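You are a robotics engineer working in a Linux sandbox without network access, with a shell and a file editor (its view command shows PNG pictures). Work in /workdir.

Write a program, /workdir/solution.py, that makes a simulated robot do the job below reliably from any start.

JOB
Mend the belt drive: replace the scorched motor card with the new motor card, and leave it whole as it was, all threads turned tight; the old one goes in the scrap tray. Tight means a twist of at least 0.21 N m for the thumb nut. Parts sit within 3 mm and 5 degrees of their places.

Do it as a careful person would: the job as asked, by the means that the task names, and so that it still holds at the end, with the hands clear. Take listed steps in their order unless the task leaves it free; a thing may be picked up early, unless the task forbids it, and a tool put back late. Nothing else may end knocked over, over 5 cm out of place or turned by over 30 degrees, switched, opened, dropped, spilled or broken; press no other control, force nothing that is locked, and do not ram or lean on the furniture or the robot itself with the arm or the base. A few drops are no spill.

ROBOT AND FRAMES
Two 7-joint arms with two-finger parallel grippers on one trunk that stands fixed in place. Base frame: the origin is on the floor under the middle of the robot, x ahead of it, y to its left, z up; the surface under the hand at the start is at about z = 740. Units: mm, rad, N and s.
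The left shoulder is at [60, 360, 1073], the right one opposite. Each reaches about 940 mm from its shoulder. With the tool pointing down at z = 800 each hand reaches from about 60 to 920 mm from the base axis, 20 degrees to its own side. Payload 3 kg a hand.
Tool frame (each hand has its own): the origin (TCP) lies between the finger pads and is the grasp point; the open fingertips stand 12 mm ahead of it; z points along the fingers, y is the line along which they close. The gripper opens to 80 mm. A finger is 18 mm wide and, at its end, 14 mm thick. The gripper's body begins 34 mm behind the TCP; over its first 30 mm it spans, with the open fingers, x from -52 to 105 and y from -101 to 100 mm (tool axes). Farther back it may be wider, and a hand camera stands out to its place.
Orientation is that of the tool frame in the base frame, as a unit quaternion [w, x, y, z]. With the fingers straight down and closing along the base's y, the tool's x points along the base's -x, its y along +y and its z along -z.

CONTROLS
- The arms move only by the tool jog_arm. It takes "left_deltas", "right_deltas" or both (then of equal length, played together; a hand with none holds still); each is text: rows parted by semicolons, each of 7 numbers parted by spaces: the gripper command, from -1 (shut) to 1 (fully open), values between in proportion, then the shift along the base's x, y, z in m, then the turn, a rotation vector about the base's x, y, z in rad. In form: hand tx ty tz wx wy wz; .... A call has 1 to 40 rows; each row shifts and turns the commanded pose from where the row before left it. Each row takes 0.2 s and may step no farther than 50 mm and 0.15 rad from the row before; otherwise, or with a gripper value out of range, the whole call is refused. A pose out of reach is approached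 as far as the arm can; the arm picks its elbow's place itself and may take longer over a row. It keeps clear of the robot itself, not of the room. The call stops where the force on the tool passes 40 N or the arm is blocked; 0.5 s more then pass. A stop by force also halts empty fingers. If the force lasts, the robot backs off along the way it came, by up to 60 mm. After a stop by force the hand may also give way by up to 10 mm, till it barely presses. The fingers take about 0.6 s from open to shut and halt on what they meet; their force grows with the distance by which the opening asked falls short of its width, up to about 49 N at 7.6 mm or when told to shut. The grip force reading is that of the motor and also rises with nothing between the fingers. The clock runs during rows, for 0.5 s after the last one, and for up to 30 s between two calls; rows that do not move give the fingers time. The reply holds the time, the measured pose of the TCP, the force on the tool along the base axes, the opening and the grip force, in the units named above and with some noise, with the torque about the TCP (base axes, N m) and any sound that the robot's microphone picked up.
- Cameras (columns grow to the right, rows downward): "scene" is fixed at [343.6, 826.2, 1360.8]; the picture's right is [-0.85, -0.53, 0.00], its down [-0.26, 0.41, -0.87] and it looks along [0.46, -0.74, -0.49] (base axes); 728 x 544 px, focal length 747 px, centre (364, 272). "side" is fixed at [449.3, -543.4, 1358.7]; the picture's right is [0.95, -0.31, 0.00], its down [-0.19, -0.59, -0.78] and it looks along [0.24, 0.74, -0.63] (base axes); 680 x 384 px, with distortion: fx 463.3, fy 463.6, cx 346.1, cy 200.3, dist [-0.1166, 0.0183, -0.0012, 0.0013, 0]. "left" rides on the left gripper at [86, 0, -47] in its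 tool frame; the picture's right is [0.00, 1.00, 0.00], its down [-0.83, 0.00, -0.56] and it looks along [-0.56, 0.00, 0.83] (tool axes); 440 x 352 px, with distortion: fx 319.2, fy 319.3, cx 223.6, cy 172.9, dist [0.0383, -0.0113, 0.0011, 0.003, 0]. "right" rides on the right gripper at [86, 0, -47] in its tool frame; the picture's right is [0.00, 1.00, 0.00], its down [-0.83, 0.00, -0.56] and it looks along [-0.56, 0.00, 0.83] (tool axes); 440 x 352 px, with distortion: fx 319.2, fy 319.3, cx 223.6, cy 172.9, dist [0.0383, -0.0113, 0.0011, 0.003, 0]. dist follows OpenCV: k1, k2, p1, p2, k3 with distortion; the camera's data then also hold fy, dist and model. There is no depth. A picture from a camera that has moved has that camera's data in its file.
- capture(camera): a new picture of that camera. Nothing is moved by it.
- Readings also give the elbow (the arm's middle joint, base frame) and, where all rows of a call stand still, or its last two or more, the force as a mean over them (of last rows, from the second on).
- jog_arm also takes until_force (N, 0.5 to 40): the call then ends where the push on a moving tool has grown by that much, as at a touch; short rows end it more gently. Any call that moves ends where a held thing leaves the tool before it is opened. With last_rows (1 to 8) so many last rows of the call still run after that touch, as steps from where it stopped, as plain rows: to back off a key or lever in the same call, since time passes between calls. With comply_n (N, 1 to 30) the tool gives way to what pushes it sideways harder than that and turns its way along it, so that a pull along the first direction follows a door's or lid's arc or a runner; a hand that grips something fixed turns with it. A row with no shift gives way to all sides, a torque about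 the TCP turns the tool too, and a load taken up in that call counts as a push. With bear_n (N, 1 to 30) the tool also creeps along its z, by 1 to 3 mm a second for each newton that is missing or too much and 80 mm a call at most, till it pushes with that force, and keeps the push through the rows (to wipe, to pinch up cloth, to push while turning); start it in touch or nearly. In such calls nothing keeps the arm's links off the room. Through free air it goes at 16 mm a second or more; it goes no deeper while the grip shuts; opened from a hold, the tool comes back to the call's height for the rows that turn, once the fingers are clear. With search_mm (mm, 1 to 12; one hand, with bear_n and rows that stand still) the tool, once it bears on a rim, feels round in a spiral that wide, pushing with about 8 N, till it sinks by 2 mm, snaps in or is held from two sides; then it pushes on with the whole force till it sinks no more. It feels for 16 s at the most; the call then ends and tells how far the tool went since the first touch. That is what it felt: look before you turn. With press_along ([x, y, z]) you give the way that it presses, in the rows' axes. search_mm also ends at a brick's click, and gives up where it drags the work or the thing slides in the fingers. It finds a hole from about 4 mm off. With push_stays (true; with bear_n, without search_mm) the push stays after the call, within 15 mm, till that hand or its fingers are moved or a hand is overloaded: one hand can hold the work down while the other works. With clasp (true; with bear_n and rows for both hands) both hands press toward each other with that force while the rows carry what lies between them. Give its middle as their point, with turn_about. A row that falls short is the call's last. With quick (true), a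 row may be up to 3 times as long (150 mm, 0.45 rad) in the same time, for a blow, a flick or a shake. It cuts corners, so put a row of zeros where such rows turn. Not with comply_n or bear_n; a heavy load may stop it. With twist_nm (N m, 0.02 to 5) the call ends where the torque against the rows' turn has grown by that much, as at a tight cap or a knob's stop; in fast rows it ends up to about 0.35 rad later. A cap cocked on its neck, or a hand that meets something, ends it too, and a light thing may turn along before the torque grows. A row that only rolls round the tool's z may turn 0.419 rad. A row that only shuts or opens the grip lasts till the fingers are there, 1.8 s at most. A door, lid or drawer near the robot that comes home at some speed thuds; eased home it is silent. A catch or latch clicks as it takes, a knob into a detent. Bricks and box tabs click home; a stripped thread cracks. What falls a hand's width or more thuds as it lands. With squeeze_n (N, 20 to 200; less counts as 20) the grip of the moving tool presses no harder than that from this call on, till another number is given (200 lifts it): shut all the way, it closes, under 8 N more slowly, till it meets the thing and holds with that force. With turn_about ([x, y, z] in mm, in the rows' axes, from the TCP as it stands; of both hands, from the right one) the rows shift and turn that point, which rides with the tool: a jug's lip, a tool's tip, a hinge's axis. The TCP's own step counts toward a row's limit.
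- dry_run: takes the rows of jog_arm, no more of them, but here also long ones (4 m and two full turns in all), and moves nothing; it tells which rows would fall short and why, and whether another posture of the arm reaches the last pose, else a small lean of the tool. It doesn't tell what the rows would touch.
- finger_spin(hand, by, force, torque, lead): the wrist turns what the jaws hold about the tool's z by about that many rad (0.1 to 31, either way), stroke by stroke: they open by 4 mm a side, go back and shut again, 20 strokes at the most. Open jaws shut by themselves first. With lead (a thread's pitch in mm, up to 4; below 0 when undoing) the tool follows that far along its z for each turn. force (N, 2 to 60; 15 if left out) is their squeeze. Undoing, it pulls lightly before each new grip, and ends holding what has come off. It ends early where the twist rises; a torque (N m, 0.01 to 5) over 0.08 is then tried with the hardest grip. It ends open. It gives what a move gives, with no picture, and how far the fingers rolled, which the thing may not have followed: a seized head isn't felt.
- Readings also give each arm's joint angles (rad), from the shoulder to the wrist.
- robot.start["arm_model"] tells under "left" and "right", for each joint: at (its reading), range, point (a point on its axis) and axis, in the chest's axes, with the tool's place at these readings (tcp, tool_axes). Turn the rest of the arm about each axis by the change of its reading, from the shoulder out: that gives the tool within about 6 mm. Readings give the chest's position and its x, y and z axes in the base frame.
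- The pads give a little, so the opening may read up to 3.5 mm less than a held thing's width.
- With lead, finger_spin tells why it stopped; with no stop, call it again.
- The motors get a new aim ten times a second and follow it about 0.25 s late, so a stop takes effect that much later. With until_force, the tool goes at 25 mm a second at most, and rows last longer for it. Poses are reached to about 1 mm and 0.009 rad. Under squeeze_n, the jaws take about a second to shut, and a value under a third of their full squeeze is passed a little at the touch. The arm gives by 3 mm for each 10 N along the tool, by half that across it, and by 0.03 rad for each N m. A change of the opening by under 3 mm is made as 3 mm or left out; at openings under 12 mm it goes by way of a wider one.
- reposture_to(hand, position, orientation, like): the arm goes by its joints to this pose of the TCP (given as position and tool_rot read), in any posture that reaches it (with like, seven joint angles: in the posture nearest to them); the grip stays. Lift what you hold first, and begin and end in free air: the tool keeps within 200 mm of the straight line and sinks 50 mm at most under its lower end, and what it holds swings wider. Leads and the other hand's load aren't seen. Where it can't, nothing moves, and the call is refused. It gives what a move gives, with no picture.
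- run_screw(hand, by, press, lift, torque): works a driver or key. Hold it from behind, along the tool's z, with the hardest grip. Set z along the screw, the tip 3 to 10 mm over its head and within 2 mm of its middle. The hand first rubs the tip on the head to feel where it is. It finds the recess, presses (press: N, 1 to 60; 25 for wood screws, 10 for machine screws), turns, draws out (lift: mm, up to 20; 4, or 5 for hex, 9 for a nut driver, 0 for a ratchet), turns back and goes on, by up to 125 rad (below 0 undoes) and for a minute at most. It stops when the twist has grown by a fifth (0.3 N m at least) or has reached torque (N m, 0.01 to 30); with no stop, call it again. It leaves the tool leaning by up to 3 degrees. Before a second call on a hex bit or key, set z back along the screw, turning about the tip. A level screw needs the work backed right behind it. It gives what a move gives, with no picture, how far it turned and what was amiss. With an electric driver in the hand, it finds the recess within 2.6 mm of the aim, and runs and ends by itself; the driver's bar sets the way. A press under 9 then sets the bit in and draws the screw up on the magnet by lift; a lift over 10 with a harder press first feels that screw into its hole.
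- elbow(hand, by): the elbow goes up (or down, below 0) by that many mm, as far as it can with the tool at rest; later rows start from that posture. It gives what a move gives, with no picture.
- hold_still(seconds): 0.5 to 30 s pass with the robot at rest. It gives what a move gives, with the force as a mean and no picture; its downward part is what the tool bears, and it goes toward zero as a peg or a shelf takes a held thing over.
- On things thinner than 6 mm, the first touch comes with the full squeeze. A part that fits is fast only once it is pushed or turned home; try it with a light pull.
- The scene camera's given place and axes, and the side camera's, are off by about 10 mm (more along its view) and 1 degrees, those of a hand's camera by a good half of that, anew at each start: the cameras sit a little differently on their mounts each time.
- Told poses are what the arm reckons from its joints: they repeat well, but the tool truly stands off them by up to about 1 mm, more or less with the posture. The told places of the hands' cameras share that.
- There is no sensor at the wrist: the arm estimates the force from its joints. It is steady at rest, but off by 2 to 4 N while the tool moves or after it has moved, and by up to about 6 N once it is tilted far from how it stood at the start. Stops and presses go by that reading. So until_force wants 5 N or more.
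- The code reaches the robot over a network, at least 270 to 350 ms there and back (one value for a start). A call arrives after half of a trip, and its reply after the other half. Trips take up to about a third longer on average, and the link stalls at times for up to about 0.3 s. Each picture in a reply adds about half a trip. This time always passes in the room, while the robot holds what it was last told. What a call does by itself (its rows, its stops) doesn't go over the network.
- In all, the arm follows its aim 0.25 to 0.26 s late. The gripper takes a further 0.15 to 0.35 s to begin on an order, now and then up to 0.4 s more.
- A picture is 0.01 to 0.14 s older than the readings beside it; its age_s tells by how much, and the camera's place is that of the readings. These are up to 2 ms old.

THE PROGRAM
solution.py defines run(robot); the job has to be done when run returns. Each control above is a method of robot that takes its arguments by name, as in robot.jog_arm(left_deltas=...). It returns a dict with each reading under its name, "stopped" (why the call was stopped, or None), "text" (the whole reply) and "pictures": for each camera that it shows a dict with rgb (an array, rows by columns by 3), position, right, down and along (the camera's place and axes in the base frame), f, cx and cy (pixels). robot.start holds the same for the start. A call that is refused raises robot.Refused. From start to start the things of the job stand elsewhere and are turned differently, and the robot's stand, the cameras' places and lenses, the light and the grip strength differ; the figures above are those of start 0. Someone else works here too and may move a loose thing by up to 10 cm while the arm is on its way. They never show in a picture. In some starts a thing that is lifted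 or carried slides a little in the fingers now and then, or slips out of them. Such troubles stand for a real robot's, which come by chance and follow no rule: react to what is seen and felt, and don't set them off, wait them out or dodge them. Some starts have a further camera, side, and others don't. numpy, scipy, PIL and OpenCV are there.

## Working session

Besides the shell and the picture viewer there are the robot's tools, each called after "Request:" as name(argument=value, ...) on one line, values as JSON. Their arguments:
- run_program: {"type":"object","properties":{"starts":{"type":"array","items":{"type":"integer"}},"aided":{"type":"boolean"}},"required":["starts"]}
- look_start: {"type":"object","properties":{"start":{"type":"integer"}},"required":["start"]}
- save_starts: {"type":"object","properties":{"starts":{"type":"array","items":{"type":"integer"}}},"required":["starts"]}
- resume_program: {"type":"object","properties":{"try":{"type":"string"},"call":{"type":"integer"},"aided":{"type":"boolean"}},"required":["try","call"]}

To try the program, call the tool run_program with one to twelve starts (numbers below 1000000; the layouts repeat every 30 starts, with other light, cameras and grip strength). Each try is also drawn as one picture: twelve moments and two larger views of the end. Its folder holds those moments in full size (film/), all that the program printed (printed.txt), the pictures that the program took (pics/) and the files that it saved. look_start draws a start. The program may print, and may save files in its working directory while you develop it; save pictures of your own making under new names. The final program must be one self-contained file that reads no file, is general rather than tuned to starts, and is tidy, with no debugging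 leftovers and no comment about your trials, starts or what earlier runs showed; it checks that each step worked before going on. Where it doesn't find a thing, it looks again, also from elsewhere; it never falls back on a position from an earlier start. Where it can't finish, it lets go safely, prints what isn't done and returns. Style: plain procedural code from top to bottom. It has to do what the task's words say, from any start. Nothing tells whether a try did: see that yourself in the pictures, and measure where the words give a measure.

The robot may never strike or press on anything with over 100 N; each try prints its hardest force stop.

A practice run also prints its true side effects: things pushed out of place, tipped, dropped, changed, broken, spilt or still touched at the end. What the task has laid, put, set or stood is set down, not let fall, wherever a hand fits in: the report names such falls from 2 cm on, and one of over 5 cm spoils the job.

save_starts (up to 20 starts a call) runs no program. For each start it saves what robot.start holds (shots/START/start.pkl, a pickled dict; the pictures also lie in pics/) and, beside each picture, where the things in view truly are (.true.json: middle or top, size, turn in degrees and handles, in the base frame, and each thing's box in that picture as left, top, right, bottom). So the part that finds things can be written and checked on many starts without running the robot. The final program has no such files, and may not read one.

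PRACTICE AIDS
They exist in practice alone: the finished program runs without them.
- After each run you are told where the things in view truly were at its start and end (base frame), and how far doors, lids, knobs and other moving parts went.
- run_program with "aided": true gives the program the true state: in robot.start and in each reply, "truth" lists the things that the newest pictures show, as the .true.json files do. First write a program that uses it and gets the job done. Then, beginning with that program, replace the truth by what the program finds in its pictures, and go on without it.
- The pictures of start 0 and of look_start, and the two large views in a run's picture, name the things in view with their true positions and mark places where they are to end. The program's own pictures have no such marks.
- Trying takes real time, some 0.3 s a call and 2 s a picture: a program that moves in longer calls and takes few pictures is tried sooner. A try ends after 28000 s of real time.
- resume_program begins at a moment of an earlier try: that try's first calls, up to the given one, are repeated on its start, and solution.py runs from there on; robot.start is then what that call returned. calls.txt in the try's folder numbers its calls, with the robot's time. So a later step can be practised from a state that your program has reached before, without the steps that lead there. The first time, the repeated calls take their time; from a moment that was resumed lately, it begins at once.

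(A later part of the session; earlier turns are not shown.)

```bash
cd /workdir && cat src/d_motion.py src/e_plan.py
```

```text
# ---------------------------------------------------------------- moving the arms

SIDE = {'left': 1, 'right': -1}
REACH = 708.0
CLEAR_HEIGHT = 905.0
link = {}
jaws = {'left': 80, 'right': 80}
held = {'left': None, 'right': None}


class Setback(Exception):
    """A step did not go as it should have."""


def reading(hand, name):
    return link['reading'][f'{hand}_{name}']


def pose_of(hand):
    w, x, y, z = reading(hand, 'tool_rot')
    T = frame(*reading(hand, 'position'))
    T[:3, :3] = Rotation.from_quat([x, y, z, w]).as_matrix()
    return T


def shoulder(hand):
    return np.array([60.0, 360.0 * SIDE[hand], 1073.0])


def bearing(hand, point):
    x, y = np.asarray(point)[:2] - shoulder(hand)[:2]
    return np.degrees(np.arctan2(y, x))


def attitude(hand, T):
    """The tool's lean from straight down, as a rotation vector, and its heading, unwound as the wrist has it."""
    axis = np.cross([0, 0, -1], T[:3, 2])
    lean = axis / max(np.linalg.norm(axis), 1e-9) * np.degrees(np.arccos(np.clip(-T[2, 2], -1, 1)))
    middle = bearing(hand, T[:3, 3]) - 45 * SIDE[hand]
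    return lean, middle + wrap(yaw_of(nudge([0, 0, 0, *-lean]) @ T) + 180 - middle)


def spare_reach(hand, T):
    """How many mm the arm could stretch beyond T; below zero where it does not get there."""
    wrist = T[:3, 3] - 207 * T[:3, 2] - shoulder(hand)
    along = wrist @ T[:3, 2]
    stretch = np.hypot(along, np.linalg.norm(wrist - along * T[:3, 2]) - 88)
    twist = attitude(hand, T)[1] - bearing(hand, T[:3, 3]) + 45 * SIDE[hand]
    return REACH - stretch if stretch > 330 and abs(twist) < 152 else -1000.0


def send(hand, steps, **options):
    """Plays steps of (opening, tool frame) from the present pose. Returns why the arm stopped, if it did."""
    aim = pose_of(hand)
    for first in range(0, len(steps), 40):
        rows = []
        for jaws[hand], T in steps[first:first + 40]:
            shift = np.round(T[:3, 3] - aim[:3, 3], 1)
            turn = np.round(np.radians(turn_between(aim, T)), 3)
            aim = moved(turned(aim, np.degrees(turn)), *shift)
            rows.append(' '.join(f'{v:.4f}' for v in (jaws[hand] / 40 - 1, *shift / 1000, *turn)))
        link['reading'] = link['robot'].jog_arm(**{f'{hand}_deltas': '; '.join(rows)}, **options)
        if link['reading']['stopped']:
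            return link['reading']['stopped']
    return None


def route(hand, stations, pace=45.0, opening=None):
    """Steps from the present pose through the stations, easing in and out of each."""
    A, opening = pose_of(hand), jaws[hand] if opening is None else opening
    steps = [] if opening == jaws[hand] else [(opening, A)]
    for B in stations:
        (lean_a, yaw_a), (lean_b, yaw_b) = attitude(hand, A), attitude(hand, B)
        turn = np.hypot(np.linalg.norm(lean_b - lean_a), yaw_b - yaw_a)
        count = int(max(gap(A, B)[0] / pace, turn / min(pace / 3, 7.5))) + 1
        weights = np.minimum(np.minimum(np.arange(count + 1), np.arange(count, -1, -1)) + 0.5, 1)
        for t in np.cumsum(weights) / weights.sum() if count > 1 else [1.0]:
            T = fingers_down(*(1 - t) * A[:3, 3] + t * B[:3, 3], (1 - t) * yaw_a + t * yaw_b)
            steps.append((opening, turned(T, (1 - t) * lean_a + t * lean_b)))
        A = B
    return steps


def check_hold(hand):
    if held[hand] and reading(hand, 'width') < held[hand]['thing']['width'] - 4:
        thing, grasp, held[hand] = held[hand]['thing'], held[hand]['grasp'], None
        T = pose_of(hand) @ grasp
        thing['pose'] = frame(T[0, 3], T[1, 3], TABLE, yaw_of(T))
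        raise Setback(f"the {thing['name']} slipped out of the fingers")


def go(hand, *stations, pace=45.0, opening=None, slack=10.0):
    """Moves through free air, and makes sure that the hand arrived."""
    stopped = send(hand, route(hand, stations, pace, opening))
    check_hold(hand)
    if stopped:
        raise Setback(f'the {hand} arm was stopped on its way')
    here = pose_of(hand)
    if gap(here, stations[-1])[0] > slack or gap(here, stations[-1])[1] > 5:
        send(hand, route(hand, [moved(here, *(here - stations[-1])[:3, 3])]))
        raise Setback(f'the {hand} arm fell short')


def clear_height(hand, T):
    """The height at which the hand, held as in T, and its load pass over everything on the bench."""
    points = [[0, 0, 25]] + [c for s in HAND for c in s['corners']]
    if held[hand]:
        points += list(apply(held[hand]['grasp'], held[hand]['thing']['shape']['corners']))
    return CLEAR_HEIGHT + T[2, 3] - apply(T, points)[:, 2].min()


def idle_pose(hand):
    return fingers_down(400, 520 * SIDE[hand], 1100)


def unwind(hand):
    """High over the bench, brings the arm back to its plain posture."""
    here = pose_of(hand)
    go(hand, at_height(here, max(here[2, 3], 1020)), slack=60)
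    T = idle_pose(hand)
    x, y, z, w = Rotation.from_matrix(T[:3, :3]).as_quat().tolist()
    side = float(np.radians(bearing(hand, T[:3, 3])))
    link['reading'] = link['robot'].reposture_to(hand=hand, position=T[:3, 3].tolist(), orientation=[w, x, y, z],
                                                 like=[side, -0.4, 0, 2.3, 0, 1.2, side])


def travel(hand, T, opening=None):
    """Up to a height that clears the work, across, and down to T; the other hand makes way first."""
    other = 'left' if hand == 'right' else 'right'
    if gap(T, idle_pose(hand))[0] > 1 and gap(pose_of(other), idle_pose(other))[0] > 30:
        travel(other, idle_pose(other))
    if abs(reading(hand, 'joint angles')[2]) > 1.3 and not held[hand]:
        unwind(hand)
    here, pace = pose_of(hand), 35 if held[hand] else 45
    if np.linalg.norm((T - here)[:2, 3]) < 12 and gap(here, T)[1] < 10:
        return go(hand, T, pace=pace, opening=opening)
    height = max(clear_height(hand, here), clear_height(hand, T))
    if here[2, 3] < height - 3 and opening not in (None, jaws[hand]):
        go(hand, at_height(here, height))
    stations = [at_height(S, height) for S in (pose_of(hand), T) if S[2, 3] < height - 3]
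    return go(hand, *stations, T, pace=pace, opening=opening)


def settle(hand, T, within=0.8):
    """Steers the measured pose onto T, always from above, so that the joints' play lies as it will further down."""
    go(hand, T, pace=25)
    for _ in range(3):
        if np.linalg.norm((pose_of(hand) - T)[:2, 3]) < within and gap(pose_of(hand), T)[1] < within:
            break
        go(hand, moved(T, z=6), T, pace=6.5)


def feel(hand, rise, force=6.0, pace=5.0):
    """Moves slowly up or down until something pushes back. Tells whether something did."""
    stopped = send(hand, route(hand, [moved(pose_of(hand), z=rise)], pace), until_force=force)
    check_hold(hand)
    return bool(stopped)


def sink(hand, z, slack):
    """Feels gently down to the height z. Tells whether the hand came within slack of it."""
    for pace in (1.6, 0.8):
        feel(hand, z - pose_of(hand)[2, 3], pace=pace)
        if pose_of(hand)[2, 3] < z + slack:
            return True
    return False


def set_jaws(hand, opening, **options):
    send(hand, [(opening, pose_of(hand))], **options)
    return reading(hand, 'width')


def roll_steps(start, opening, angle, rise=0.0, most=23.0):
    """Steps that roll the tool by the angle, anticlockwise seen from above."""
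    count = int(abs(angle) / most) + 1
    return [(opening, moved(start @ frame(yaw=-angle * t), z=rise * t)) for t in np.arange(1, count + 1) / count]


def wrist_angle(hand):
    return np.degrees(reading(hand, 'joint angles')[6])


def photograph(hand, mask_load=True):
    picture = link['robot'].capture(camera=hand)['pictures'][hand]
    return make_view(hand, picture, reading(hand, 'width'), held[hand] if mask_load else None)


def view_from(hand, T):
    travel(hand, T, None if held[hand] else 80)
    return photograph(hand)


def viewpoint(hand, point, distance, turn=0.0):
    """A tool frame from which the camera looks at the point, leaning outward as far as the reach asks."""
    side = bearing(hand, point)
    for farther, lean in product((0, 60, 120, 200), range(0, 50, 5)):
        T = frame(yaw=side) @ frame(pitch=-lean) @ fingers_down(yaw=turn, pitch=10)
        T = moved(T, *(point - apply(T @ MOUNT, [0, 0, distance + farther])))
        if spare_reach(hand, T) > 8 and T[2, 3] > clear_height(hand, T) - 30:
            return T
    raise Setback(f'the {hand} hand cannot look there')


# ---------------------------------------------------------------- a map of the bench, and plans made on it

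CELL = 4.0
GRID = np.stack(np.meshgrid(np.arange(380, 1200, CELL), np.arange(-660, 900, CELL), TABLE, indexing='ij'), -1)[:, :, 0]
bare, strange = np.zeros((2, *GRID.shape[:2]), bool)


def cells(points):
    at = np.round((points[..., :2] - GRID[0, 0, :2]) / CELL).astype(int)
    return np.clip(at[..., 0], 0, bare.shape[0] - 1), np.clip(at[..., 1], 0, bare.shape[1] - 1)


def grown(image, margin):
    size = 2 * int(round(margin / CELL)) + 1
    return cv2.dilate(image.astype(np.float32), cv2.getStructuringElement(cv2.MORPH_ELLIPSE, (size, size)))


def chart(view, things):
    """Notes where the picture shows the bare bench, and where it shows something other than these things."""
    seen = apply(inv(camera(view)), GRID)
    uv = pixels(view, seen)
    ok = open_to_view(view, uv, 3) & (seen[..., 2] > 50)
    known = np.any([render(view, t['shape'], inv(camera(view)) @ t['pose']) < 255 for t in things], 0)
    known = cv2.dilate(known.astype(np.uint8), np.ones((21, 21), np.uint8)) > 0
    column, row = np.round(uv[ok]).astype(int).T
    green = view['colours'][row, column] == GREEN
    bare[ok] |= green
    strange[ok] |= ~green & ~known[row, column]
    for t in things:
        bare[grown(footprint(t['shape']['solids'], t['pose']), 16) > 0] = True


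def footprint(solids, T):
    mask = np.zeros(bare.shape, np.uint8)
    rows, columns = cells(apply(T, np.concatenate([s['corners'] for s in solids])))
    return cv2.fillConvexPoly(mask, cv2.convexHull(np.c_[columns, rows].astype(np.int32)), 1) > 0


def relief(placed):
    """Heights over the bench with these (solids, pose) on it. What is not known is taken to rise steeply."""
    behind_edge = GRID[..., 0] > GRID[bare][:, 0].min() + 40
    heights = np.minimum(np.cumsum(strange & ~bare & behind_edge, 0) * 3 * CELL, 270) * (strange & ~bare)
    for solids, T in placed:
        for s in solids:
            heights = np.maximum(heights, footprint([s], T) * (apply(T, s['corners'])[:, 2].max() - TABLE))
    return heights


def lattice(solids, spacing=14.0):
    """Points that fill the solids' boxes."""
    boxes = [(s['corners'].min(0), s['corners'].max(0)) for s in solids]
    axes = [[np.linspace(a, b, int((b - a) / spacing) + 2) for a, b in zip(*ends)] for ends in boxes]
    return np.concatenate([np.stack(np.meshgrid(*a), -1).reshape(-1, 3) for a in axes])


def fingers(opening):
    return box(0, 0, 18, opening + 28, -12, 12, DARK)


HAND_POINTS = lattice(HAND)


def hand_clear(T, heights):
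    points = apply(T, HAND_POINTS)
    return (points[:, 2] - TABLE > heights[cells(points)] + 5).all()


def hand_fits(hand, T, heights, spare=4.0):
    return spare_reach(hand, T) > spare and hand_clear(T, heights)


def standing(*things):
    return [(t['shape']['solids'], t['pose']) for t in things]


def grips(thing):
    return [thing['grip'], frame(yaw=180) @ thing['grip']]


def between(A, B, t):
    return frame(*(1 - t) * A[:3, 3] + t * B[:3, 3], yaw_of(A) + t * wrap(yaw_of(B) - yaw_of(A)))


def plan_carry(start, end, others):
    """Stations along which the drive passes, just above the bench, without meeting anything."""
    blocked = (grown(relief(others), 8) > 0) & ~(grown(footprint(BASE, start) | footprint(BASE, end), 4) > 0)
    outline = lattice([box(0, 0, 180, 122, 0, 0, LIGHT)], 8)
    (x0, y0), (x1, y1) = start[:2, 3], end[:2, 3]
    ways = [[]] + [[frame(x + back, y, TABLE, yaw_of(T))] for back in (0, -40)
                   for x, y in ((x1, y0), (x0, y1), ((x0 + x1) / 2, (y0 + y1) / 2)) for T in (start, end)]
    for way in ways:
        stations = [start] + way + [end]
        poses = [between(A, B, t) for A, B in zip(stations, stations[1:]) for t in np.linspace(0, 1, 15)]
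        if not any(blocked[cells(apply(T, outline))].any() for T in poses):
            return stations[1:]
    return None


def plan_laying(hand, grasp, heights):
    """The tool frame at which the held card leans with its foot on the tray's floor, and how far it slants."""
    choices = product((0, 8, 16, 24), (25, 32, 18), (0, 12, -12), (0, 15, -15), (0, 180), (0, 180), (1, -1))
    for slant, lean, skew, along, side, flip, sign in choices:
        if (skew and along) or (sign < 0 and not slant):
            continue
        lift = 4 + 68.5 * np.sin(np.radians(slant))
        foot = tray['pose'] @ frame(yaw=side + skew) @ frame(along, 33, lift, roll=lean)
        T = foot @ frame(yaw=flip, pitch=sign * slant) @ inv(grasp)
        if hand_fits(hand, T, heights) and hand_clear(T @ frame(z=-30), heights):
            return T, slant
    return None, 90


def plan_scrapping(W):
    """The hand and grip that take the old card from the drive at W to the tray, with the laying and its slant."""
    heights = grown(relief([(CLOSED, W)] + standing(holder)), 16)
    plans = [(hand, grip, *plan_laying(hand, inv(grip), heights)) for hand, grip in zip(SIDE, grips(old_card))
             if spare_reach(hand, W @ old_card['seat'] @ grip) > 15]
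    return min(plans, key=lambda plan: plan[3])


def pinch_on_tab():
    """A grip on the ends of the new card's tab, in the holder's frame, leaning only as far as the reach asks."""
    pinches = []
    for back, skew, lean in product((2, 5, 8), (0, 7, -7), range(20, 56, 5)):
        corner = 12 * np.cos(np.radians(lean)) + 9 * np.sin(np.radians(lean))
        pinches.append(fingers_down(0, -back, HOLDER_Z + 60.5 + corner, 90 + skew, -lean))
    return max(pinches, key=lambda pinch: min(spare_reach('left', holder['pose'] @ pinch), 7))


def card_within_reach(H, heights, spare):
    return any(hand_fits('left', H @ frame(z=HOLDER_Z) @ grip, heights, spare) for grip in grips(new_card))


def plan_fetch(heights):
    """Where the holder has to stand for the new card to be taken from above."""
    H, pinch = holder['pose'], pinch_on_tab()
    if card_within_reach(H, heights, 8):
        return H
    outline = lattice(HOLDER[:1], 8)
    toward = wrap(bearing('left', H[:3, 3]) - yaw_of(H) - 90)
    headings = sorted((-15, -8, 0, 8, 15), key=lambda a: abs(a - toward))
    for distance, heading in product(range(30, 190, 10), headings):
        T = H @ frame(yaw=heading) @ frame(y=-distance) @ frame(yaw=-heading)
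        if (card_within_reach(T, heights, 18) and not heights[cells(apply(T, outline))].any()
                and hand_clear(T @ pinch, heights) and hand_clear(H @ pinch, heights)):
            return T
    return None


def plan_push(home, heights):
    """Tool frames between which the open fingertips push the empty holder as near to home as the arm reaches."""
    H, pushes = holder['pose'], []
    leans = [(90, -lean) for lean in (0, 12, 22)] + [(-90, lean) for lean in (12, 22, 32)]
    for skew, (yaw, pitch) in product((0, 8, -8), leans):
        sine, cosine = abs(np.sin(np.radians(pitch))), np.cos(np.radians(pitch))
        pusher = frame(yaw=skew) @ fingers_down(0, -24 - 12 * sine - 9 * cosine, 2.5 + 12 * cosine + 9 * sine, yaw, pitch)
        start = H @ frame(y=-16) @ pusher
        for share in np.arange(1, 0.15, -0.05):
            end = between(H, home, share) @ pusher
            if hand_fits('left', start, heights) and hand_fits('left', end, heights):
                pushes.append((share, start, end))
                break
    return max(pushes, key=lambda push: push[0], default=(0, None, None))[1:]


def fill_bench(W, fetched, laying, margin, spread):
    """For each part a hand, a grip that also suits its seat in the drive at W, and a place on the bare bench."""
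    placed, plans = [(CLOSED, W), (holder['shape']['solids'], fetched)] + standing(tray), []
    shadow = [dict(corners=apply(laying, s['corners']) * [1, 1, 0] + [0, 0, TABLE + 1]) for s in HAND]
    elbow_room = [([cylinder(0, 0, 120, 0, 1, OTHER)], fetched), (shadow, np.eye(4))]
    ground = grown(~bare, 12) == 0
    places = GRID[::3, ::3][ground[::3, ::3]]
    places = places[np.argsort(places[:, 0] + spread * np.abs(places[:, 1] - W[1, 3]))]
    for thing in PARKING_ORDER:
        heights = relief(placed + elbow_room if thing is cover else placed)
        free, heights = ground & (grown(heights, margin) == 0), grown(heights, 14)
        options = ((hand, grip, T) for hand in thing['hands'] for grip in grips(thing)
                   if spare_reach(hand, W @ thing['seat'] @ grip) > 10
                   for T in free_poses(floor_space(thing, grip), places, free)
                   if hand_fits(hand, T @ grip, heights, 25))
        plans.append(next(options, None))
        if plans[-1] is None:
            return None
        _, grip, T = plans[-1]
        placed.append((thing['shape']['solids'] + floor_space(thing, grip), T))
    return plans


def plan_parking(W, fetched, laying, margins):
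    """Fills the bench from the drive outward, or else from its ends inward, with the widest margin that fits."""
    tries = (fill_bench(W, fetched, laying, margin, spread) for margin in margins for spread in (0.3, -0.3))
    return next(filter(None, tries), None)


def floor_space(thing, grip):
    """What the thing and the open fingers round it cover, as a low slab."""
    corners = np.r_[thing['shape']['corners'], apply(grip, fingers(thing['opening'])['corners'])]
    low, high = corners.min(0)[:2], corners.max(0)[:2]
    return [box(*(low + high) / 2, *(high - low), 0, 1, OTHER)]


def free_poses(solids, places, free):
    outline, yaws = lattice(solids, 10), (-90, 0, -45, -135, 180, 45)
    places = places[free[cells(places)]]
    fits = [free[cells(places[:, None] + apply(frame(yaw=yaw), outline))].all(1) for yaw in yaws]
    return (frame(*places[i], yaws[k]) for i, k in np.argwhere(np.transpose(fits)))


def plan_work_spot():
    """A place for the drive within easy reach that leaves room for all the rest of the job."""
    ground = (grown(~bare, 12) == 0) & (grown(relief(standing(holder, tray)), 20) == 0)
    outline = lattice(BASE, 8)
    spots = []
    for y, yaw in product(range(-80, 300, 20), (-90, -70, -110)):
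        row = (frame(x, y, TABLE, yaw) for x in range(560, 780, 8))
        spots += islice((W for W in row if ground[cells(apply(W, outline))].all()), 0, 9, 4)
    spots = [W for W in spots if all(spare_reach('left', W @ t['seat'] @ t['grip']) > 15 for t in nuts + [new_card])]
    spots.sort(key=lambda W: W[0, 3] + 0.3 * abs(W[1, 3] - 40) + 2 * abs(yaw_of(W) + 90))
    best, least_slant = None, 90
    for margin in (16, 10):
        for W in spots:
            fetched = plan_fetch(grown(relief([(CLOSED, W)] + standing(tray)), margin))
            if fetched is None or plan_carry(drive['pose'], W, standing(holder, tray)) is None:
                continue
            laying, slant = plan_scrapping(W)[2:]
            if slant < least_slant and plan_parking(W, fetched, laying, [margin]):
                best, least_slant = W, slant
            if least_slant <= 8:
                break
        if best is not None:
            return best
    raise Setback('there is no room on the bench to work on the drive')
```

```bash
cd /workdir && cat src/f_handle.py
```

```text
# ---------------------------------------------------------------- finding things

SURE = 0.45
SURVEY = [('right', fingers_down(470, -200, 1150)), ('left', fingers_down(470, 520, 1150)),
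          ('left', fingers_down(680, 330, 1130, 0, 15)), ('left', fingers_down(470, 150, 1150))]
SECOND_SURVEY = [('left', fingers_down(620, 0, 1150, 0, 10)), ('left', fingers_down(640, 560, 1130, -20, 10)),
                 ('right', fingers_down(640, -120, 1130, 20, 10)), ('right', fingers_down(560, -420, 1130, 0, 5))]


def middle_of(thing):
    corners = thing['shape']['corners']
    return apply(whereabouts(thing), (corners.min(0) + corners.max(0)) / 2)


def recognise(view, thing):
    """Looks for the thing close to where it is believed to be, and notes its exact pose."""
    T, quality = search(view, thing['shape'], [thing['pose']], 10)
    if quality > SURE:
        thing['pose'] = T
    return quality > SURE


def seek(views, thing):
    """Looks for the thing anywhere in the pictures. Labels are taken to face the robot."""
    size = np.ptp(thing['shape']['corners'], axis=0)
    heading = -90 if thing['pose'] is None else yaw_of(thing['pose'])
    twins = [whereabouts(t) for t in THINGS if t is not thing and t['name'] == thing['name']]
    best, best_quality = None, SURE - 0.05
    for view in views:
        patches = blobs(view, thing['colours'], TABLE + size[2] / 2, 0.2 * size[0] * size[1], 3 * size @ size)
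        places = [(point, 40) for point in patches[:5]] + ([] if thing['pose'] is None else [(thing['pose'][:3, 3], 110)])
        for point, radius in places:
            guesses = [frame(*point[:2], TABLE, heading + a) for a in range(0, thing['period'], 15)]
            T, quality = search(view, thing['shape'], guesses, radius)
            if quality > best_quality and all(np.linalg.norm((T - S)[:2, 3]) > 15 for S in twins):
                best, best_quality = T, quality
    if best is not None:
        thing['pose'] = frame(*best[:3, 3], heading + wrap(yaw_of(best) - heading, thing['period']))
    return best is not None


def find(hand, thing):
    """Looks for a thing that is not where it should be: first round there, then all over the bench."""
    nearby = [] if thing['pose'] is None else [(hand, viewpoint(hand, middle_of(thing), 340, a)) for a in (0, 60, -60)]
    for eye, T in nearby + SECOND_SURVEY + SURVEY:
        if seek([view_from(eye, T)], thing):
            return
    raise Setback(f"the {thing['name']} is not to be seen")


def inspect(hand, thing, station):
    """Measures the thing from the tool frame that station() gives, following it if it has moved."""
    for _ in range(4):
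        before = thing['pose']
        view = view_from(hand, station())
        if not recognise(view, thing):
            find(hand, thing)
        elif gap(before, thing['pose'])[0] < 14:
            return view
    raise Setback(f"the {thing['name']} cannot be made out")


def look_over(hand, thing, distance=270):
    return inspect(hand, thing, lambda: viewpoint(hand, middle_of(thing), distance))


def calibrate_camera(hand):
    """Finds the camera's true seat on the hand from three views of the closed drive."""
    for turns in ((0, 70, -70), (-35, 35, -100)):
        views, poses = [], []
        for turn in turns:
            view = view_from(hand, viewpoint(hand, middle_of(drive), 240, turn * SIDE[hand]))
            T, quality = fit_free([view], drive['shape'], search(view, drive['shape'], [drive['pose']], 30)[0])
            if quality > 0.7:
                views, poses = views + [view], poses + [T]
        if len(views) == 3:
            T, quality = calibrate(views, drive['shape'], poses)
            if quality > 0.8:
                drive['pose'], calibrated[hand] = at_height(T, TABLE), True
                return
        mount_error[hand] = np.eye(4)
        find(hand, drive)
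    raise Setback(f'the {hand} camera could not be calibrated')


# ---------------------------------------------------------------- picking and placing

OFFSETS = [(0, 0), (0, 0)] + [r * np.array([np.cos(a), np.sin(a)]) for r in (1.2, 2.4)
                              for a in np.radians([0, 180, 90, 270, 45, 225, 135, 315])]


def hover(hand, T):
    return at_height(T, max(T[2, 3] + 90, clear_height(hand, T) if T[2, 3] > TABLE + 60 else 0))


def reach_for(hand, thing, grip):
    """Brings the open fingers round the thing."""
    view = inspect(hand, thing['on'] or thing, lambda: hover(hand, whereabouts(thing) @ grip))
    T = whereabouts(thing)
    if thing['on']:
        closer, quality = fit_resting([view], thing['shape'], T, (2, 1.5, 1))
        T = closer if quality > 0.6 and gap(T, closer)[0] < 3 else T
    goal = frame(*T[:3, 3], yaw_of(whereabouts(thing))) @ grip
    go(hand, moved(goal, z=60), opening=thing['opening'])
    settle(hand, moved(goal, z=22))
    if not sink(hand, goal[2, 3], 3):
        raise Setback(f"the fingers did not get round the {thing['name']}")
    return T


def grasp(hand, thing, grip, T):
    """Shuts the fingers on the thing that stands at T."""
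    width = set_jaws(hand, 0, squeeze_n=thing['squeeze'])
    if abs(width - thing['width']) > 3:
        set_jaws(hand, thing['opening'])
        raise Setback(f"the fingers missed the {thing['name']}")
    x, _, z = (inv(pose_of(hand)) @ T - inv(grip))[:3, 3]
    slide = np.array([x, 0, z, 0, 0, 0])
    held[hand] = dict(thing=thing, grip=grip, slide=slide, grasp=nudge(slide) @ inv(grip))


def measure_grasp(hand):
    """Sees how the load lies in the fingers."""
    hold, view = held[hand], photograph(hand, mask_load=False)
    thing, slide = hold['thing'], hold['slide']

    def place(view, x):
        return inv(MOUNT @ mount_error[hand]) @ nudge(x) @ inv(hold['grip'])

    if thing['shape']['solids'] is CARD:
        match = match_card_ends(view, place(view, np.zeros(6)))
        if match:
            slide = solve([view], [match], place, slide, np.array([1, 0.01, 10, 0.01, 1, 0.01]))
    else:
        doubt, best = (4, 0.8, 4, 0.5, 1 if thing['name'] == 'thumb nut' else 4, 1), SURE - 0.05
        down = np.r_[-pose_of(hand)[2, :3], 0, 0, 0]
        for sunk, reaches in [(0, (2, 1.5, 1))] + [(sunk, (5, 4, 3, 2, 1)) for sunk in (0, 6, 12)]:
            x, quality = fit([view], thing['shape'], place, doubt, reaches, hold['slide'] + sunk * down)
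            if quality > best + 0.05:
                slide, best = x, quality
    hold.update(slide=slide, grasp=nudge(slide) @ inv(hold['grip']))


def pick(hand, thing, grip):
    """Lifts the thing clear. If it slides in the fingers meanwhile, it is put back for a better grip."""
    T, carrier = reach_for(hand, thing, grip), thing['on']
    grasp(hand, thing, grip, T)
    if feel(hand, thing['entry'] if carrier else 10, 22):
        let_go(hand)
        raise Setback(f"the {thing['name']} does not come away")
    rest_on(thing, None)
    go(hand, at_height(pose_of(hand), clear_height(hand, pose_of(hand))), pace=20)
    measure_grasp(hand)
    if held[hand]['slide'][2] > 6:
        put(hand, T, carrier)
        raise Setback(f"the {thing['name']} slid in the fingers")


def lower(hand, target, carrier=None):
    """Lowers the load onto the target, feeling round for its way in where it is caught too high."""
    hold = held[hand]
    entry = hold['thing']['entry'] if carrier is drive else 25 if carrier else 15
    rests = hold['thing']['rests'] if carrier is drive else 0
    goal = target @ inv(hold['grasp'])
    travel(hand, at_height(goal, clear_height(hand, goal)))
    for offset in OFFSETS if carrier else OFFSETS[:2]:
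        measure_grasp(hand)
        goal = target @ frame(*offset) @ inv(hold['grasp'])
        settle(hand, moved(goal, z=entry), 0.45 if carrier else 3)
        if sink(hand, goal[2, 3] + rests - 2, 4.5):
            return
        go(hand, moved(goal, z=entry), pace=10)
    raise Setback(f"the {hold['thing']['name']} does not go down into its place")


def put(hand, target, carrier=None):
    thing = held[hand]['thing']
    lower(hand, target, carrier)
    rest_on(thing, carrier)
    let_go(hand)


def let_go(hand):
    """Opens the fingers where they are and lifts them clear."""
    hold, held[hand] = held[hand], None
    T = pose_of(hand) @ hold['grasp']
    hold['thing']['pose'] = frame(T[0, 3], T[1, 3], TABLE, yaw_of(T))
    set_jaws(hand, hold['thing']['opening'], squeeze_n=200)
    go(hand, moved(pose_of(hand), z=40), pace=15)


def draw_back():
    """After a setback, lifts both hands straight up until they are clear."""
    for hand in SIDE:
        here = pose_of(hand)
        if held[hand] and held[hand]['thing'] is drive:
            set_drive_down(hand)
        elif here[2, 3] < clear_height(hand, here) - 5:
            feel(hand, clear_height(hand, here) - here[2, 3], 25)


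def persist(step, *arguments):
    """Runs a step, and again after each setback."""
    for attempts_left in range(4, -1, -1):
        try:
            return step(*arguments)
        except (Setback, link['robot'].Refused) as trouble:
            if not attempts_left:
                raise
            print(f'Trying again: {trouble}.')
            with suppress(Setback):
                draw_back()
```

```bash
cd /workdir && cat src/g_job.py; cat dev/wrap.py
```

```text
# ---------------------------------------------------------------- the steps of the job

STROKE = 298.0
WRIST_MIDDLE = -45.0
THREAD_PITCH = 1.0


def survey():
    views = [view_from(hand, T) for hand, T in SURVEY]
    for thing in (drive, holder, tray):
        if not seek(views, thing):
            find('left', thing)
    hand = 'left' if spare_reach('left', drive['pose'] @ drive['grip']) > 5 else 'right'
    calibrate_camera(hand)
    for thing in (holder, tray):
        seek(views, thing)
    for view in views:
        chart(view, (drive, holder, tray))


def set_drive_down(hand):
    feel(hand, -32, 22, pace=2)
    let_go(hand)


def carry_drive(end):
    """Carries the closed drive by its handle, just above the bench."""
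    def spare(choice):
        return min(spare_reach(choice[0], T @ choice[1]) for T in (drive['pose'], end))

    if gap(drive['pose'], end)[0] < 15 and gap(drive['pose'], end)[1] < 5:
        return
    hand, grip = max(product(SIDE, grips(drive)), key=lambda choice: min(spare(choice), 10))
    if not calibrated[hand]:
        calibrate_camera(hand)
    start = reach_for(hand, drive, grip)
    drive.setdefault('home', start)
    stations = plan_carry(start, end, standing(holder, tray))
    if stations is None:
        raise Setback('there is no free way for the drive')
    grasp(hand, drive, grip, start)
    rest_height = pose_of(hand)[2, 3]
    for _ in range(4):
        if pose_of(hand)[2, 3] < rest_height + 5:
            go(hand, at_height(pose_of(hand), rest_height + 11), pace=3, slack=20)
    for T in stations:
        go(hand, at_height(T @ grip, rest_height + 8), pace=10, slack=15)
    set_drive_down(hand)
    look_over(hand, drive, 240)
    if gap(drive['pose'], end)[0] > 15:
        raise Setback('the drive is not where it was to stand')


def fetch_holder():
    """Draws the holder nearer by the new card's tab until the card can be taken from above."""
    look_over('left', holder)
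    for _ in range(8):
        start, pinch = holder['pose'], pinch_on_tab()
        target = plan_fetch(grown(relief(standing(*on_bench(holder))), 10))
        if target is start:
            return
        if target is None:
            break
        longest = 110 if pinch[1, 3] > -3 else 35  # a pinch at the tab's edge lets the holder rock
        target, goal = between(start, target, min(1, longest / gap(start, target)[0])), start @ pinch
        travel('left', moved(goal, z=30), 54)
        settle('left', moved(goal, z=20))
        feel('left', goal[2, 3] - pose_of('left')[2, 3])
        if 28 < set_jaws('left', 0, squeeze_n=200) < 35:
            go('left', target @ pinch, pace=6)
            holder['pose'] = target
        set_jaws('left', 54)
        go('left', moved(pose_of('left'), z=30), pace=10)
        look_over('left', holder)
        holder['drawn'] = holder.get('drawn', 0) + (holder['pose'] - start)[:2, 3]
    raise Setback('the new card is out of reach')


def return_holder():
    """Pushes the empty holder back by as much as it was drawn."""
    if 'drawn' not in holder:
        return
    look_over('left', holder)
    home = holder.setdefault('home', moved(holder['pose'], *-holder['drawn']))
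    for _ in range(3):
        start, end = plan_push(home, grown(relief(standing(drive, tray)), 10))
        if start is None or gap(holder['pose'], home)[0] < 20:
            break
        travel('left', moved(start, z=25), 80)
        if feel('left', start[2, 3] - pose_of('left')[2, 3]):
            go('left', moved(pose_of('left'), z=2))
        send('left', route('left', [at_height(end, pose_of('left')[2, 3])], 5), until_force=15)
        holder['pose'] = moved(holder['pose'], *(pose_of('left') - start)[:2, 3]) @ frame(y=-16)
        go('left', moved(pose_of('left'), *(start - end)[:2, 3] * 0.1, 30), pace=10)
        look_over('left', holder)
    if gap(holder['pose'], home)[0] > 45:
        raise Setback('the card holder is not back in its place')


def on_bench(but=None):
    return [t for t in THINGS if t['on'] is None and t is not but and t is not old_card]


def allot_parking():
    laying = plan_scrapping(drive['pose'])[2]
    plans = laying is not None and plan_parking(drive['pose'], holder['pose'], laying, (32, 16, 10, 6))
    if not plans:
        raise Setback('there is no room on the bench for the parts')
    for thing, plan in zip(PARKING_ORDER, plans):
        thing['parking'] = plan


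def wind_back(hand, nut, to_angle):
    """Opens the fingers round the nut and rolls the wrist to that angle."""
    here = pose_of(hand)
    steps = [(nut['opening'], here)] + roll_steps(here, nut['opening'], to_angle - wrist_angle(hand))
    if send(hand, steps):
        raise Setback('the fingers caught on the nut')


def stroke(hand, nut, angle, squeeze, **options):
    """Shuts the fingers on the nut and turns it, following the thread."""
    here = pose_of(hand)
    steps = [(0, here)] + roll_steps(here, 0, angle, THREAD_PITCH * angle / 360, options.pop('most', 23))
    stopped = send(hand, steps, squeeze_n=squeeze, **options)
    if abs(reading(hand, 'width') - nut['width']) > 3:
        raise Setback('the fingers lost the nut')
    return stopped


def undo_nut(hand, nut, grip):
    """Turns the nut until a light pull takes it off its stud."""
    T = reach_for(hand, nut, grip)
    for count in range(1, 14):
        wind_back(hand, nut, WRIST_MIDDLE - STROKE / 2)
        stroke(hand, nut, STROKE, 200)
        if count >= 8:
            before = pose_of(hand)
            if not feel(hand, 12, 8):
                held[hand] = dict(thing=nut, grip=grip, slide=np.zeros(6), grasp=inv(grip))
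                return rest_on(nut, None)
            go(hand, before)
    raise Setback('the thumb nut does not come off')


def tighten_nut(hand, nut):
    """Runs the nut down in a grip too light to harm the thread, then turns it against the twist."""
    for count in range(1, 14):
        wind_back(hand, nut, WRIST_MIDDLE + STROKE / 2)
        if count <= 8:
            stroke(hand, nut, -STROKE, 20)
        elif stroke(hand, nut, -60, 200, most=3, twist_nm=0.3):
            stroke(hand, nut, -6, 200, most=2)
            return
    raise Setback('the thumb nut does not come tight')


def park(thing):
    """Takes the part off the drive, or from wherever it has got to, and sets it on its place on the bench."""
    hand, grip, spot = thing['parking']
    if held[hand] is None:
        (undo_nut if thing['on'] is drive and thing['name'] == 'thumb nut' else pick)(hand, thing, grip)
    put(hand, spot)


def check_seated(hand, thing, grip):
    view = inspect(hand, drive, lambda: hover(hand, whereabouts(thing) @ grip))
    T, quality = fit_free([view], thing['shape'], whereabouts(thing), (3, 3, 3, 2, 2, 2), (3, 2, 1.5, 1))
    return quality > SURE and gap(T, whereabouts(thing))[0] < 3


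def fetch(hand, thing, grip):
    """Measures the part's seat with an empty hand, then picks the part up. Returns the seat."""
    inspect(hand, drive, lambda: hover(hand, drive['pose'] @ thing['seat'] @ grip))
    pick(hand, thing, grip)
    return drive['pose'] @ thing['seat']


def refit(thing):
    hand, grip, _ = thing['parking']
    if held[hand]:
        park(thing)
    if thing['on'] is None:
        put(hand, fetch(hand, thing, grip), drive)
    check_seated(hand, thing, grip)


def refit_nut(nut):
    hand, grip, _ = nut['parking']
    if held[hand]:
        park(nut)
    if nut['on'] is None:
        lower(hand, fetch(hand, nut, grip), drive)
        go(hand, moved(pose_of(hand), z=-1.5))
        stroke(hand, nut, WRIST_MIDDLE - STROKE / 2 - wrist_angle(hand), 200)
        held[hand] = None
        rest_on(nut, drive)
    else:
        reach_for(hand, nut, grip)
    tighten_nut(hand, nut)
    set_jaws(hand, nut['opening'])
    go(hand, moved(pose_of(hand), z=40), pace=15)
    check_seated(hand, nut, grip)


def scrap_old_card():
    """Pulls the old card, leans it into the tray and lets it sink onto the floor on the opening fingers."""
    hand, grip = plan_scrapping(drive['pose'])[:2]
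    if held[hand] is None:
        pick(hand, old_card, grip)
    look_over(hand, tray, 320)
    measure_grasp(hand)
    T = plan_laying(hand, held[hand]['grasp'], grown(relief(standing(*on_bench(tray))), 10))[0]
    if T is None:
        raise Setback('the scrap tray is out of reach')
    travel(hand, moved(T, z=30))
    feel(hand, T[2, 3] - 2 - pose_of(hand)[2, 3])
    if pose_of(hand)[2, 3] > T[2, 3] + 8:
        raise Setback('the scorched card does not reach the floor of the tray')
    held[hand], here = None, pose_of(hand)
    send(hand, [(opening, here) for opening in range(16, 81, 8)])
    go(hand, here @ frame(z=-30), pace=5)
    look_over(hand, tray)


def fit_new_card():
    """Lowers the new card onto its connector and presses it home with the shut fingertips."""
    if held['left']:
        put('left', holder['pose'] @ frame(z=HOLDER_Z), holder)
    if new_card['on'] is not drive:
        source = whereabouts(new_card)
        grip = max(grips(new_card), key=lambda g: min(spare_reach('left', T @ g)
                                                      for T in (source, drive['pose'] @ new_card['seat'])))
        put('left', fetch('left', new_card, grip), drive)
    home = whereabouts(new_card) @ fingers_down(z=84.4)
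    travel('left', moved(home, z=20), 0)
    for force in (22, 28):
        feel('left', home[2, 3] - 16 - pose_of('left')[2, 3], force, pace=2)
        if 'snap' in link['reading']['text'] or pose_of('left')[2, 3] < home[2, 3] + 1:
            go('left', moved(home, z=40), pace=15)
            check_seated('left', new_card, new_card['grip'])
            return
        go('left', moved(home, z=10), pace=15)
    raise Setback('the new card does not go home')


def set_up():
    carry_drive(plan_work_spot())
    for hand in SIDE:
        if not calibrated[hand]:
            calibrate_camera(hand)


def run(robot):
    link.update(robot=robot, reading=robot.start)
    steps = [('find the drive, the new card and the tray', survey),
             ('bring the drive within reach', set_up),
             ('bring the new card within reach', fetch_holder),
             ('find room for the parts', allot_parking)]
    steps += [(f"take off the {t['name']}", park, t) for t in CASING]
    steps += [('put the scorched card in the tray', scrap_old_card), ('fit the new card', fit_new_card)]
    steps += [(f"refit the {t['name']}", refit_nut if t['name'] == 'thumb nut' else refit, t) for t in CASING[::-1]]
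    steps += [('put the card holder back', return_holder), ('put the drive back', lambda: carry_drive(drive['home']))]
    try:
        while steps:
            persist(*steps[0][1:])
            steps.pop(0)
    except (Setback, robot.Refused) as trouble:
        print(f'Giving up: {trouble}. Not done: ' + '; '.join(step[0] for step in steps) + '.')
    for hand in SIDE:
        travel(hand, idle_pose(hand))


# ---- development wrapper (not part of the final program)
import pickle as _pk, time as _time, sys as _sys, traceback as _tb
np.set_printoptions(precision=2, suppress=True, linewidth=220)
_L = dict(n=0, t0=_time.time(), file=None, truth=[], calls=0, goal={}, t=0)
def _log(*a):
    if _L['file'] is None: _L['file'] = open('log.txt', 'w')
    print(*a, file=_L['file'], flush=True)
def _show(T):
    if T is None: return 'None'
    e = Rotation.from_matrix(T[:3, :3]).as_euler('ZYX', degrees=True)
    return '(%.1f %.1f %.1f|%.1f %.1f %.1f)' % (*T[:3, 3], *e)
def _who(k=2):
    f = _sys._getframe(k); out = []
    while f and len(out) < 5:
        if not f.f_code.co_name.startswith(('_', '<')) and f.f_code.co_name not in ('send', 'run', 'call', 'photograph', 'persist', 'view_from') and f.f_globals is globals(): out.append(f.f_code.co_name)
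        f = f.f_back
    return '<'.join(out[:3])
def _state():
    return dict(things=[dict({k: v for k, v in t.items() if k in ('pose', 'home', 'parking', 'name', 'drawn', 'tight')}, on=t['on'] and t['on']['name']) for t in THINGS],
                mount=dict(mount_error), calibrated=dict(calibrated), jaws=dict(jaws),
                held={h: v and dict(v, thing=[t is v['thing'] for t in THINGS].index(True)) for h, v in held.items()})
class _Robot:
    def __init__(s, r): s.r = r; s.start = r.start; s.Refused = r.Refused
    def __getattr__(s, name):
        def call(**kw):
            try: r = getattr(s.r, name)(**kw)
            except s.Refused as e: _log('REFUSED', name, e, _who()); raise
            _L['calls'] += 1
            if name == 'capture':
                _L['n'] += 1; h = kw['camera']
                _pk.dump(dict(pic=r['pictures'][h], hand=h, truth=r.get('truth'), who=_who(), opening=link['reading'].get(h + '_width'), state=_state()), open('p%03d.pkl' % _L['n'], 'wb'))
                _L['truth'] = r.get('truth') or []
                _log('#%d PIC %d %s' % (_L['calls'], _L['n'], h), _who())
            elif 'time_s' in r:
                h = kw.get('hand') or ('left' if 'left_deltas' in kw else 'right')
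                ex = [l[:150].replace('the force on the tool changed by as much as was asked', 'FORCE').replace("; the commanded pose now lies on the row's line", '') for l in r['text'].split('\n') if not l.startswith(('left_', 'right_', 'time_s', 'chest', 'stops so')) and 'joints allow' not in l]
                link['reading'] = r; _L['t'] = r['time_s']
                P = pose_of(h); lean, yaw = attitude(h, P); G = _L['goal'].get(h, P)
                _log('#%d %.0f/%.0f %s %s' % (_L['calls'], r['time_s'], _time.time() - _L['t0'], h[0], _who()), r[h + '_position'], 'y%.0f l%.0f' % (yaw, np.linalg.norm(lean)),
                     'e %.1f %.1f %.1f|%.1f %.1f %.1f' % (*(P - G)[:3, 3], *turn_between(G, P)), 'F %.0f %.0f %.0f' % tuple(r[h + '_ft_force']), 'Tz', r[h + '_torque'][2], 'w', r[h + '_width'], r[h + '_finger_force'],
                     'j%.0f %.0f %.0f %.0f' % tuple(np.degrees(r[h + '_joint angles'])[[0, 1, 2, 6]]), ex or '')
            return r
        return call
def _truth(*names):
    for t in _L['truth']:
        if not names or any(n in t['name'] for n in names): _log('     TRUE', t['name'], t.get('centre', t.get('top')), t.get('yaw'), t.get('tilt'), t.get('foot_top_z'))
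def _spy(name, after=None, before=None):
    f = globals()[name]
    def _g(*a, **k):
        if before: before(*a, **k)
        r = f(*a, **k)
        if after: after(r, *a, **k)
        return r
    _g.__name__ = name
    globals()[name] = _g
_TN = {'drive': 'chassis', 'card holder': 'holder', 'scrap tray': 'scrap', 'scorched card': 'scorched', 'new card': 'motor card', 'air filter': 'filter', 'fan plate': 'plate', 'card comb': 'comb', 'thumb nut': 'nut', 'cover': 'cover'}
def _setgoal(hand, steps, **k): _L['goal'][hand] = steps[-1][1]
_spy('send', before=_setgoal)
def _fit_after(r, *a, **k): _L['fit'] = r; _L.setdefault('fits', []).append(r)
_spy('fit', _fit_after)
def _like_after(r, *a, **k): _L['like'] = r
_spy('likeness', _like_after)
def _rec(r, view, thing):
    _log('   recognise', thing['name'], r, _show(thing['pose']), 'edge %.2f like %.2f share %.2f' % (_L['fit'][1], *_L['like'])); _truth(_TN[thing['name']])
_spy('recognise', _rec)
_spy('seek', lambda r, v, t: _log('   seek', t['name'], r, _show(t['pose'])))
def _mg(r, hand):
    _log('   grasp', held[hand]['thing']['name'], held[hand]['slide'], ['%.2f' % f[1] for f in _L['fits'][-4:]], _show(pose_of(hand) @ held[hand]['grasp'])); _truth(_TN[held[hand]['thing']['name']])
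_spy('measure_grasp', _mg)
_spy('grasp', lambda r, h, t, g, T: _log('   took', t['name'], _show(T), held[h]['slide']))
_spy('calibrate', lambda r, v, *a: _log('   calibrate', _show(mount_error[v[0]['hand']]), _show(r[0]), '%.2f' % r[1]))
def _cs(r, h, t, g): _log('   seated', t['name'], r, _L['fit'][0], '%.2f' % _L['fit'][1]); _truth(_TN[t['name']])
_spy('check_seated', _cs)
_spy('plan_work_spot', lambda r: _log('   work spot', _show(r)))
def _step(step, *a):
    _L['step'] = _L.get('step', -1) + 1
    _log('==== STEP %d %s %s t=%.0f call=%d' % (_L['step'], step.__name__, a[0]['name'] if a and isinstance(a[0], dict) else '', _L['t'], _L['calls']))
    _pk.dump(dict(_state(), bare=bare, strange=strange, call=_L['calls']), open('state%02d.pkl' % _L['step'], 'wb'))
_spy('persist', before=_step)
_print = print
def print(*a, **k):
    _print(*a, **k)
    if 'file' not in k: _log('!!!!', *a)
_run = run
def run(robot):
    try: _run(_Robot(robot))
    except Exception: _log(_tb.format_exc()); raise
    finally: _print('sim %.0f real %.0f calls %d pics %d' % (_L['t'], _time.time() - _L['t0'], _L['calls'], _L['n']))
def _apply_state(S):
    byname = {t['name']: t for t in THINGS}
    for t, d in zip(THINGS, S['things']):
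        t.update({k: v for k, v in d.items() if k != 'on'}); t['on'] = d['on'] and byname[d['on']]
    rest_on(cover, cover['on']); mount_error.update(S['mount']); calibrated.update(S['calibrated']); jaws.update(S['jaws'])
    for h, v in S['held'].items(): held[h] = v and dict(v, thing=THINGS[v['thing']])
    if 'bare' in S: bare[:], strange[:] = S['bare'], S['strange']
def _restore(robot, path):
    link.update(robot=robot, reading=robot.start); S = _pk.load(open('/workdir/runs/' + path, 'rb')); _apply_state(S); _L['calls'] = S.get('call', 0)
```

View /workdir/start0/pics/000_scene.png

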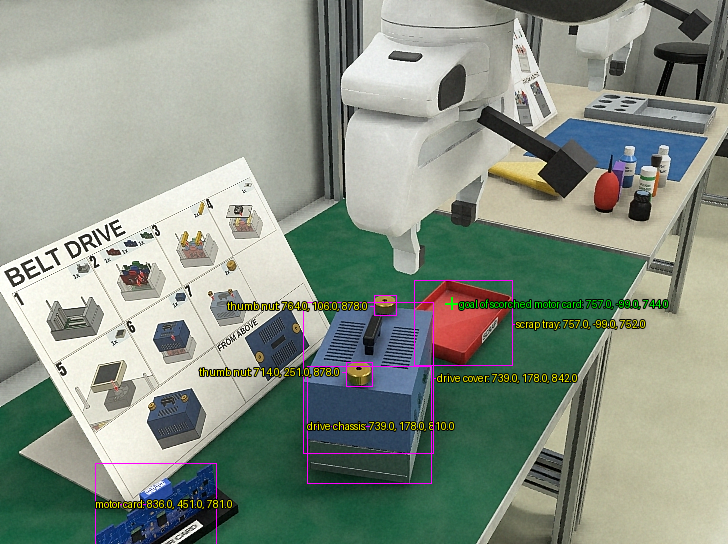

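```bash
cd /workdir && cat dev/lg.sh dev/off.py dev/build.sh; ls runs/017_start0 | grep -v '^p[0-9]' | head -50; cat runs/017_start0/printed.txt | head -30; grep '====' runs/017_start0/log.txt
```

```text
# usage: lg.sh run from to  (call numbers)
awk -v a=$2 -v b=$3 '/^#[0-9]+ /{n=substr($1,2)+0} n>=a && n<=b' /workdir/runs/$1/log.txt | sed -e 's/stopped in row/SIR/; s/ (left hand)//; s/ (right hand)//; s/, as far along as.*//; s/; the commanded.*//' -e 's/^\(#[0-9]*\) [0-9]*\/[0-9]*/\1/' -e 's/<[a-z_]*<[a-z_]* \[/ [/' -e 's/ j-\?[0-9]* -\?[0-9]* -\?[0-9]* / j/' | cut -c1-${4:-190}
exec(open('/workdir/dev/s4.py').read())
_w=open('/workdir/dev/wrap.py').read(); exec(_w[_w.index('def _apply_state'):_w.index('def _restore')])
def st(run,k): _apply_state(pickle.load(open(f'/workdir/runs/{run}/state{k:02d}.pkl','rb')))
def pv(run,n,mask=True):
    p=pickle.load(open(f'/workdir/runs/{run}/p{n:03d}.pkl','rb')); _apply_state(p['state'])
    v=make_view(p['hand'],p['pic'],p['opening'],held[p['hand']] if mask else None); v['p']=p['pic']; v['rec']=p; return v
cd /workdir; cat src/[a-g]_*.py dev/wrap.py "$@" > solution.py; python -c "exec(open('solution.py').read())"
calls.txt
film
film.png
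log.txt
pics
printed.txt
solution.py
state00.pkl
state01.pkl
state02.pkl
state03.pkl
state04.pkl
state05.pkl
state06.pkl
state07.pkl
state08.pkl
state09.pkl
state10.pkl
state11.pkl
state12.pkl
state13.pkl
state14.pkl
state15.pkl
state16.pkl
state17.pkl
state18.pkl
state19.pkl
Trying again: the fingers caught on the nut.
Trying again: the fingers caught on the nut.
Trying again: the fingers caught on the nut.
Trying again: the fingers caught on the nut.
Giving up: the fingers caught on the nut. Not done: refit the thumb nut; put the card holder back; put the drive back.
sim 1251 real 2724 calls 483 pics 84
==== STEP 0 survey  t=0 call=0
==== STEP 1 set_up  t=28 call=16
==== STEP 2 fetch_holder  t=82 call=38
==== STEP 3 allot_parking  t=109 call=51
==== STEP 4 park thumb nut t=109 call=51
==== STEP 5 park thumb nut t=202 call=79
==== STEP 6 park cover t=299 call=108
==== STEP 7 park air filter t=333 call=124
==== STEP 8 park fan plate t=365 call=140
==== STEP 9 park card comb t=401 call=156
==== STEP 10 park card comb t=434 call=172
==== STEP 11 scrap_old_card  t=479 call=188
==== STEP 12 fit_new_card  t=530 call=208
==== STEP 13 refit card comb t=588 call=232
==== STEP 14 refit card comb t=645 call=253
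==== STEP 15 refit fan plate t=695 call=276
==== STEP 16 refit air filter t=740 call=297
==== STEP 17 refit cover t=775 call=316
==== STEP 18 refit_nut thumb nut t=813 call=335
==== STEP 19 refit_nut thumb nut t=946 call=382
```

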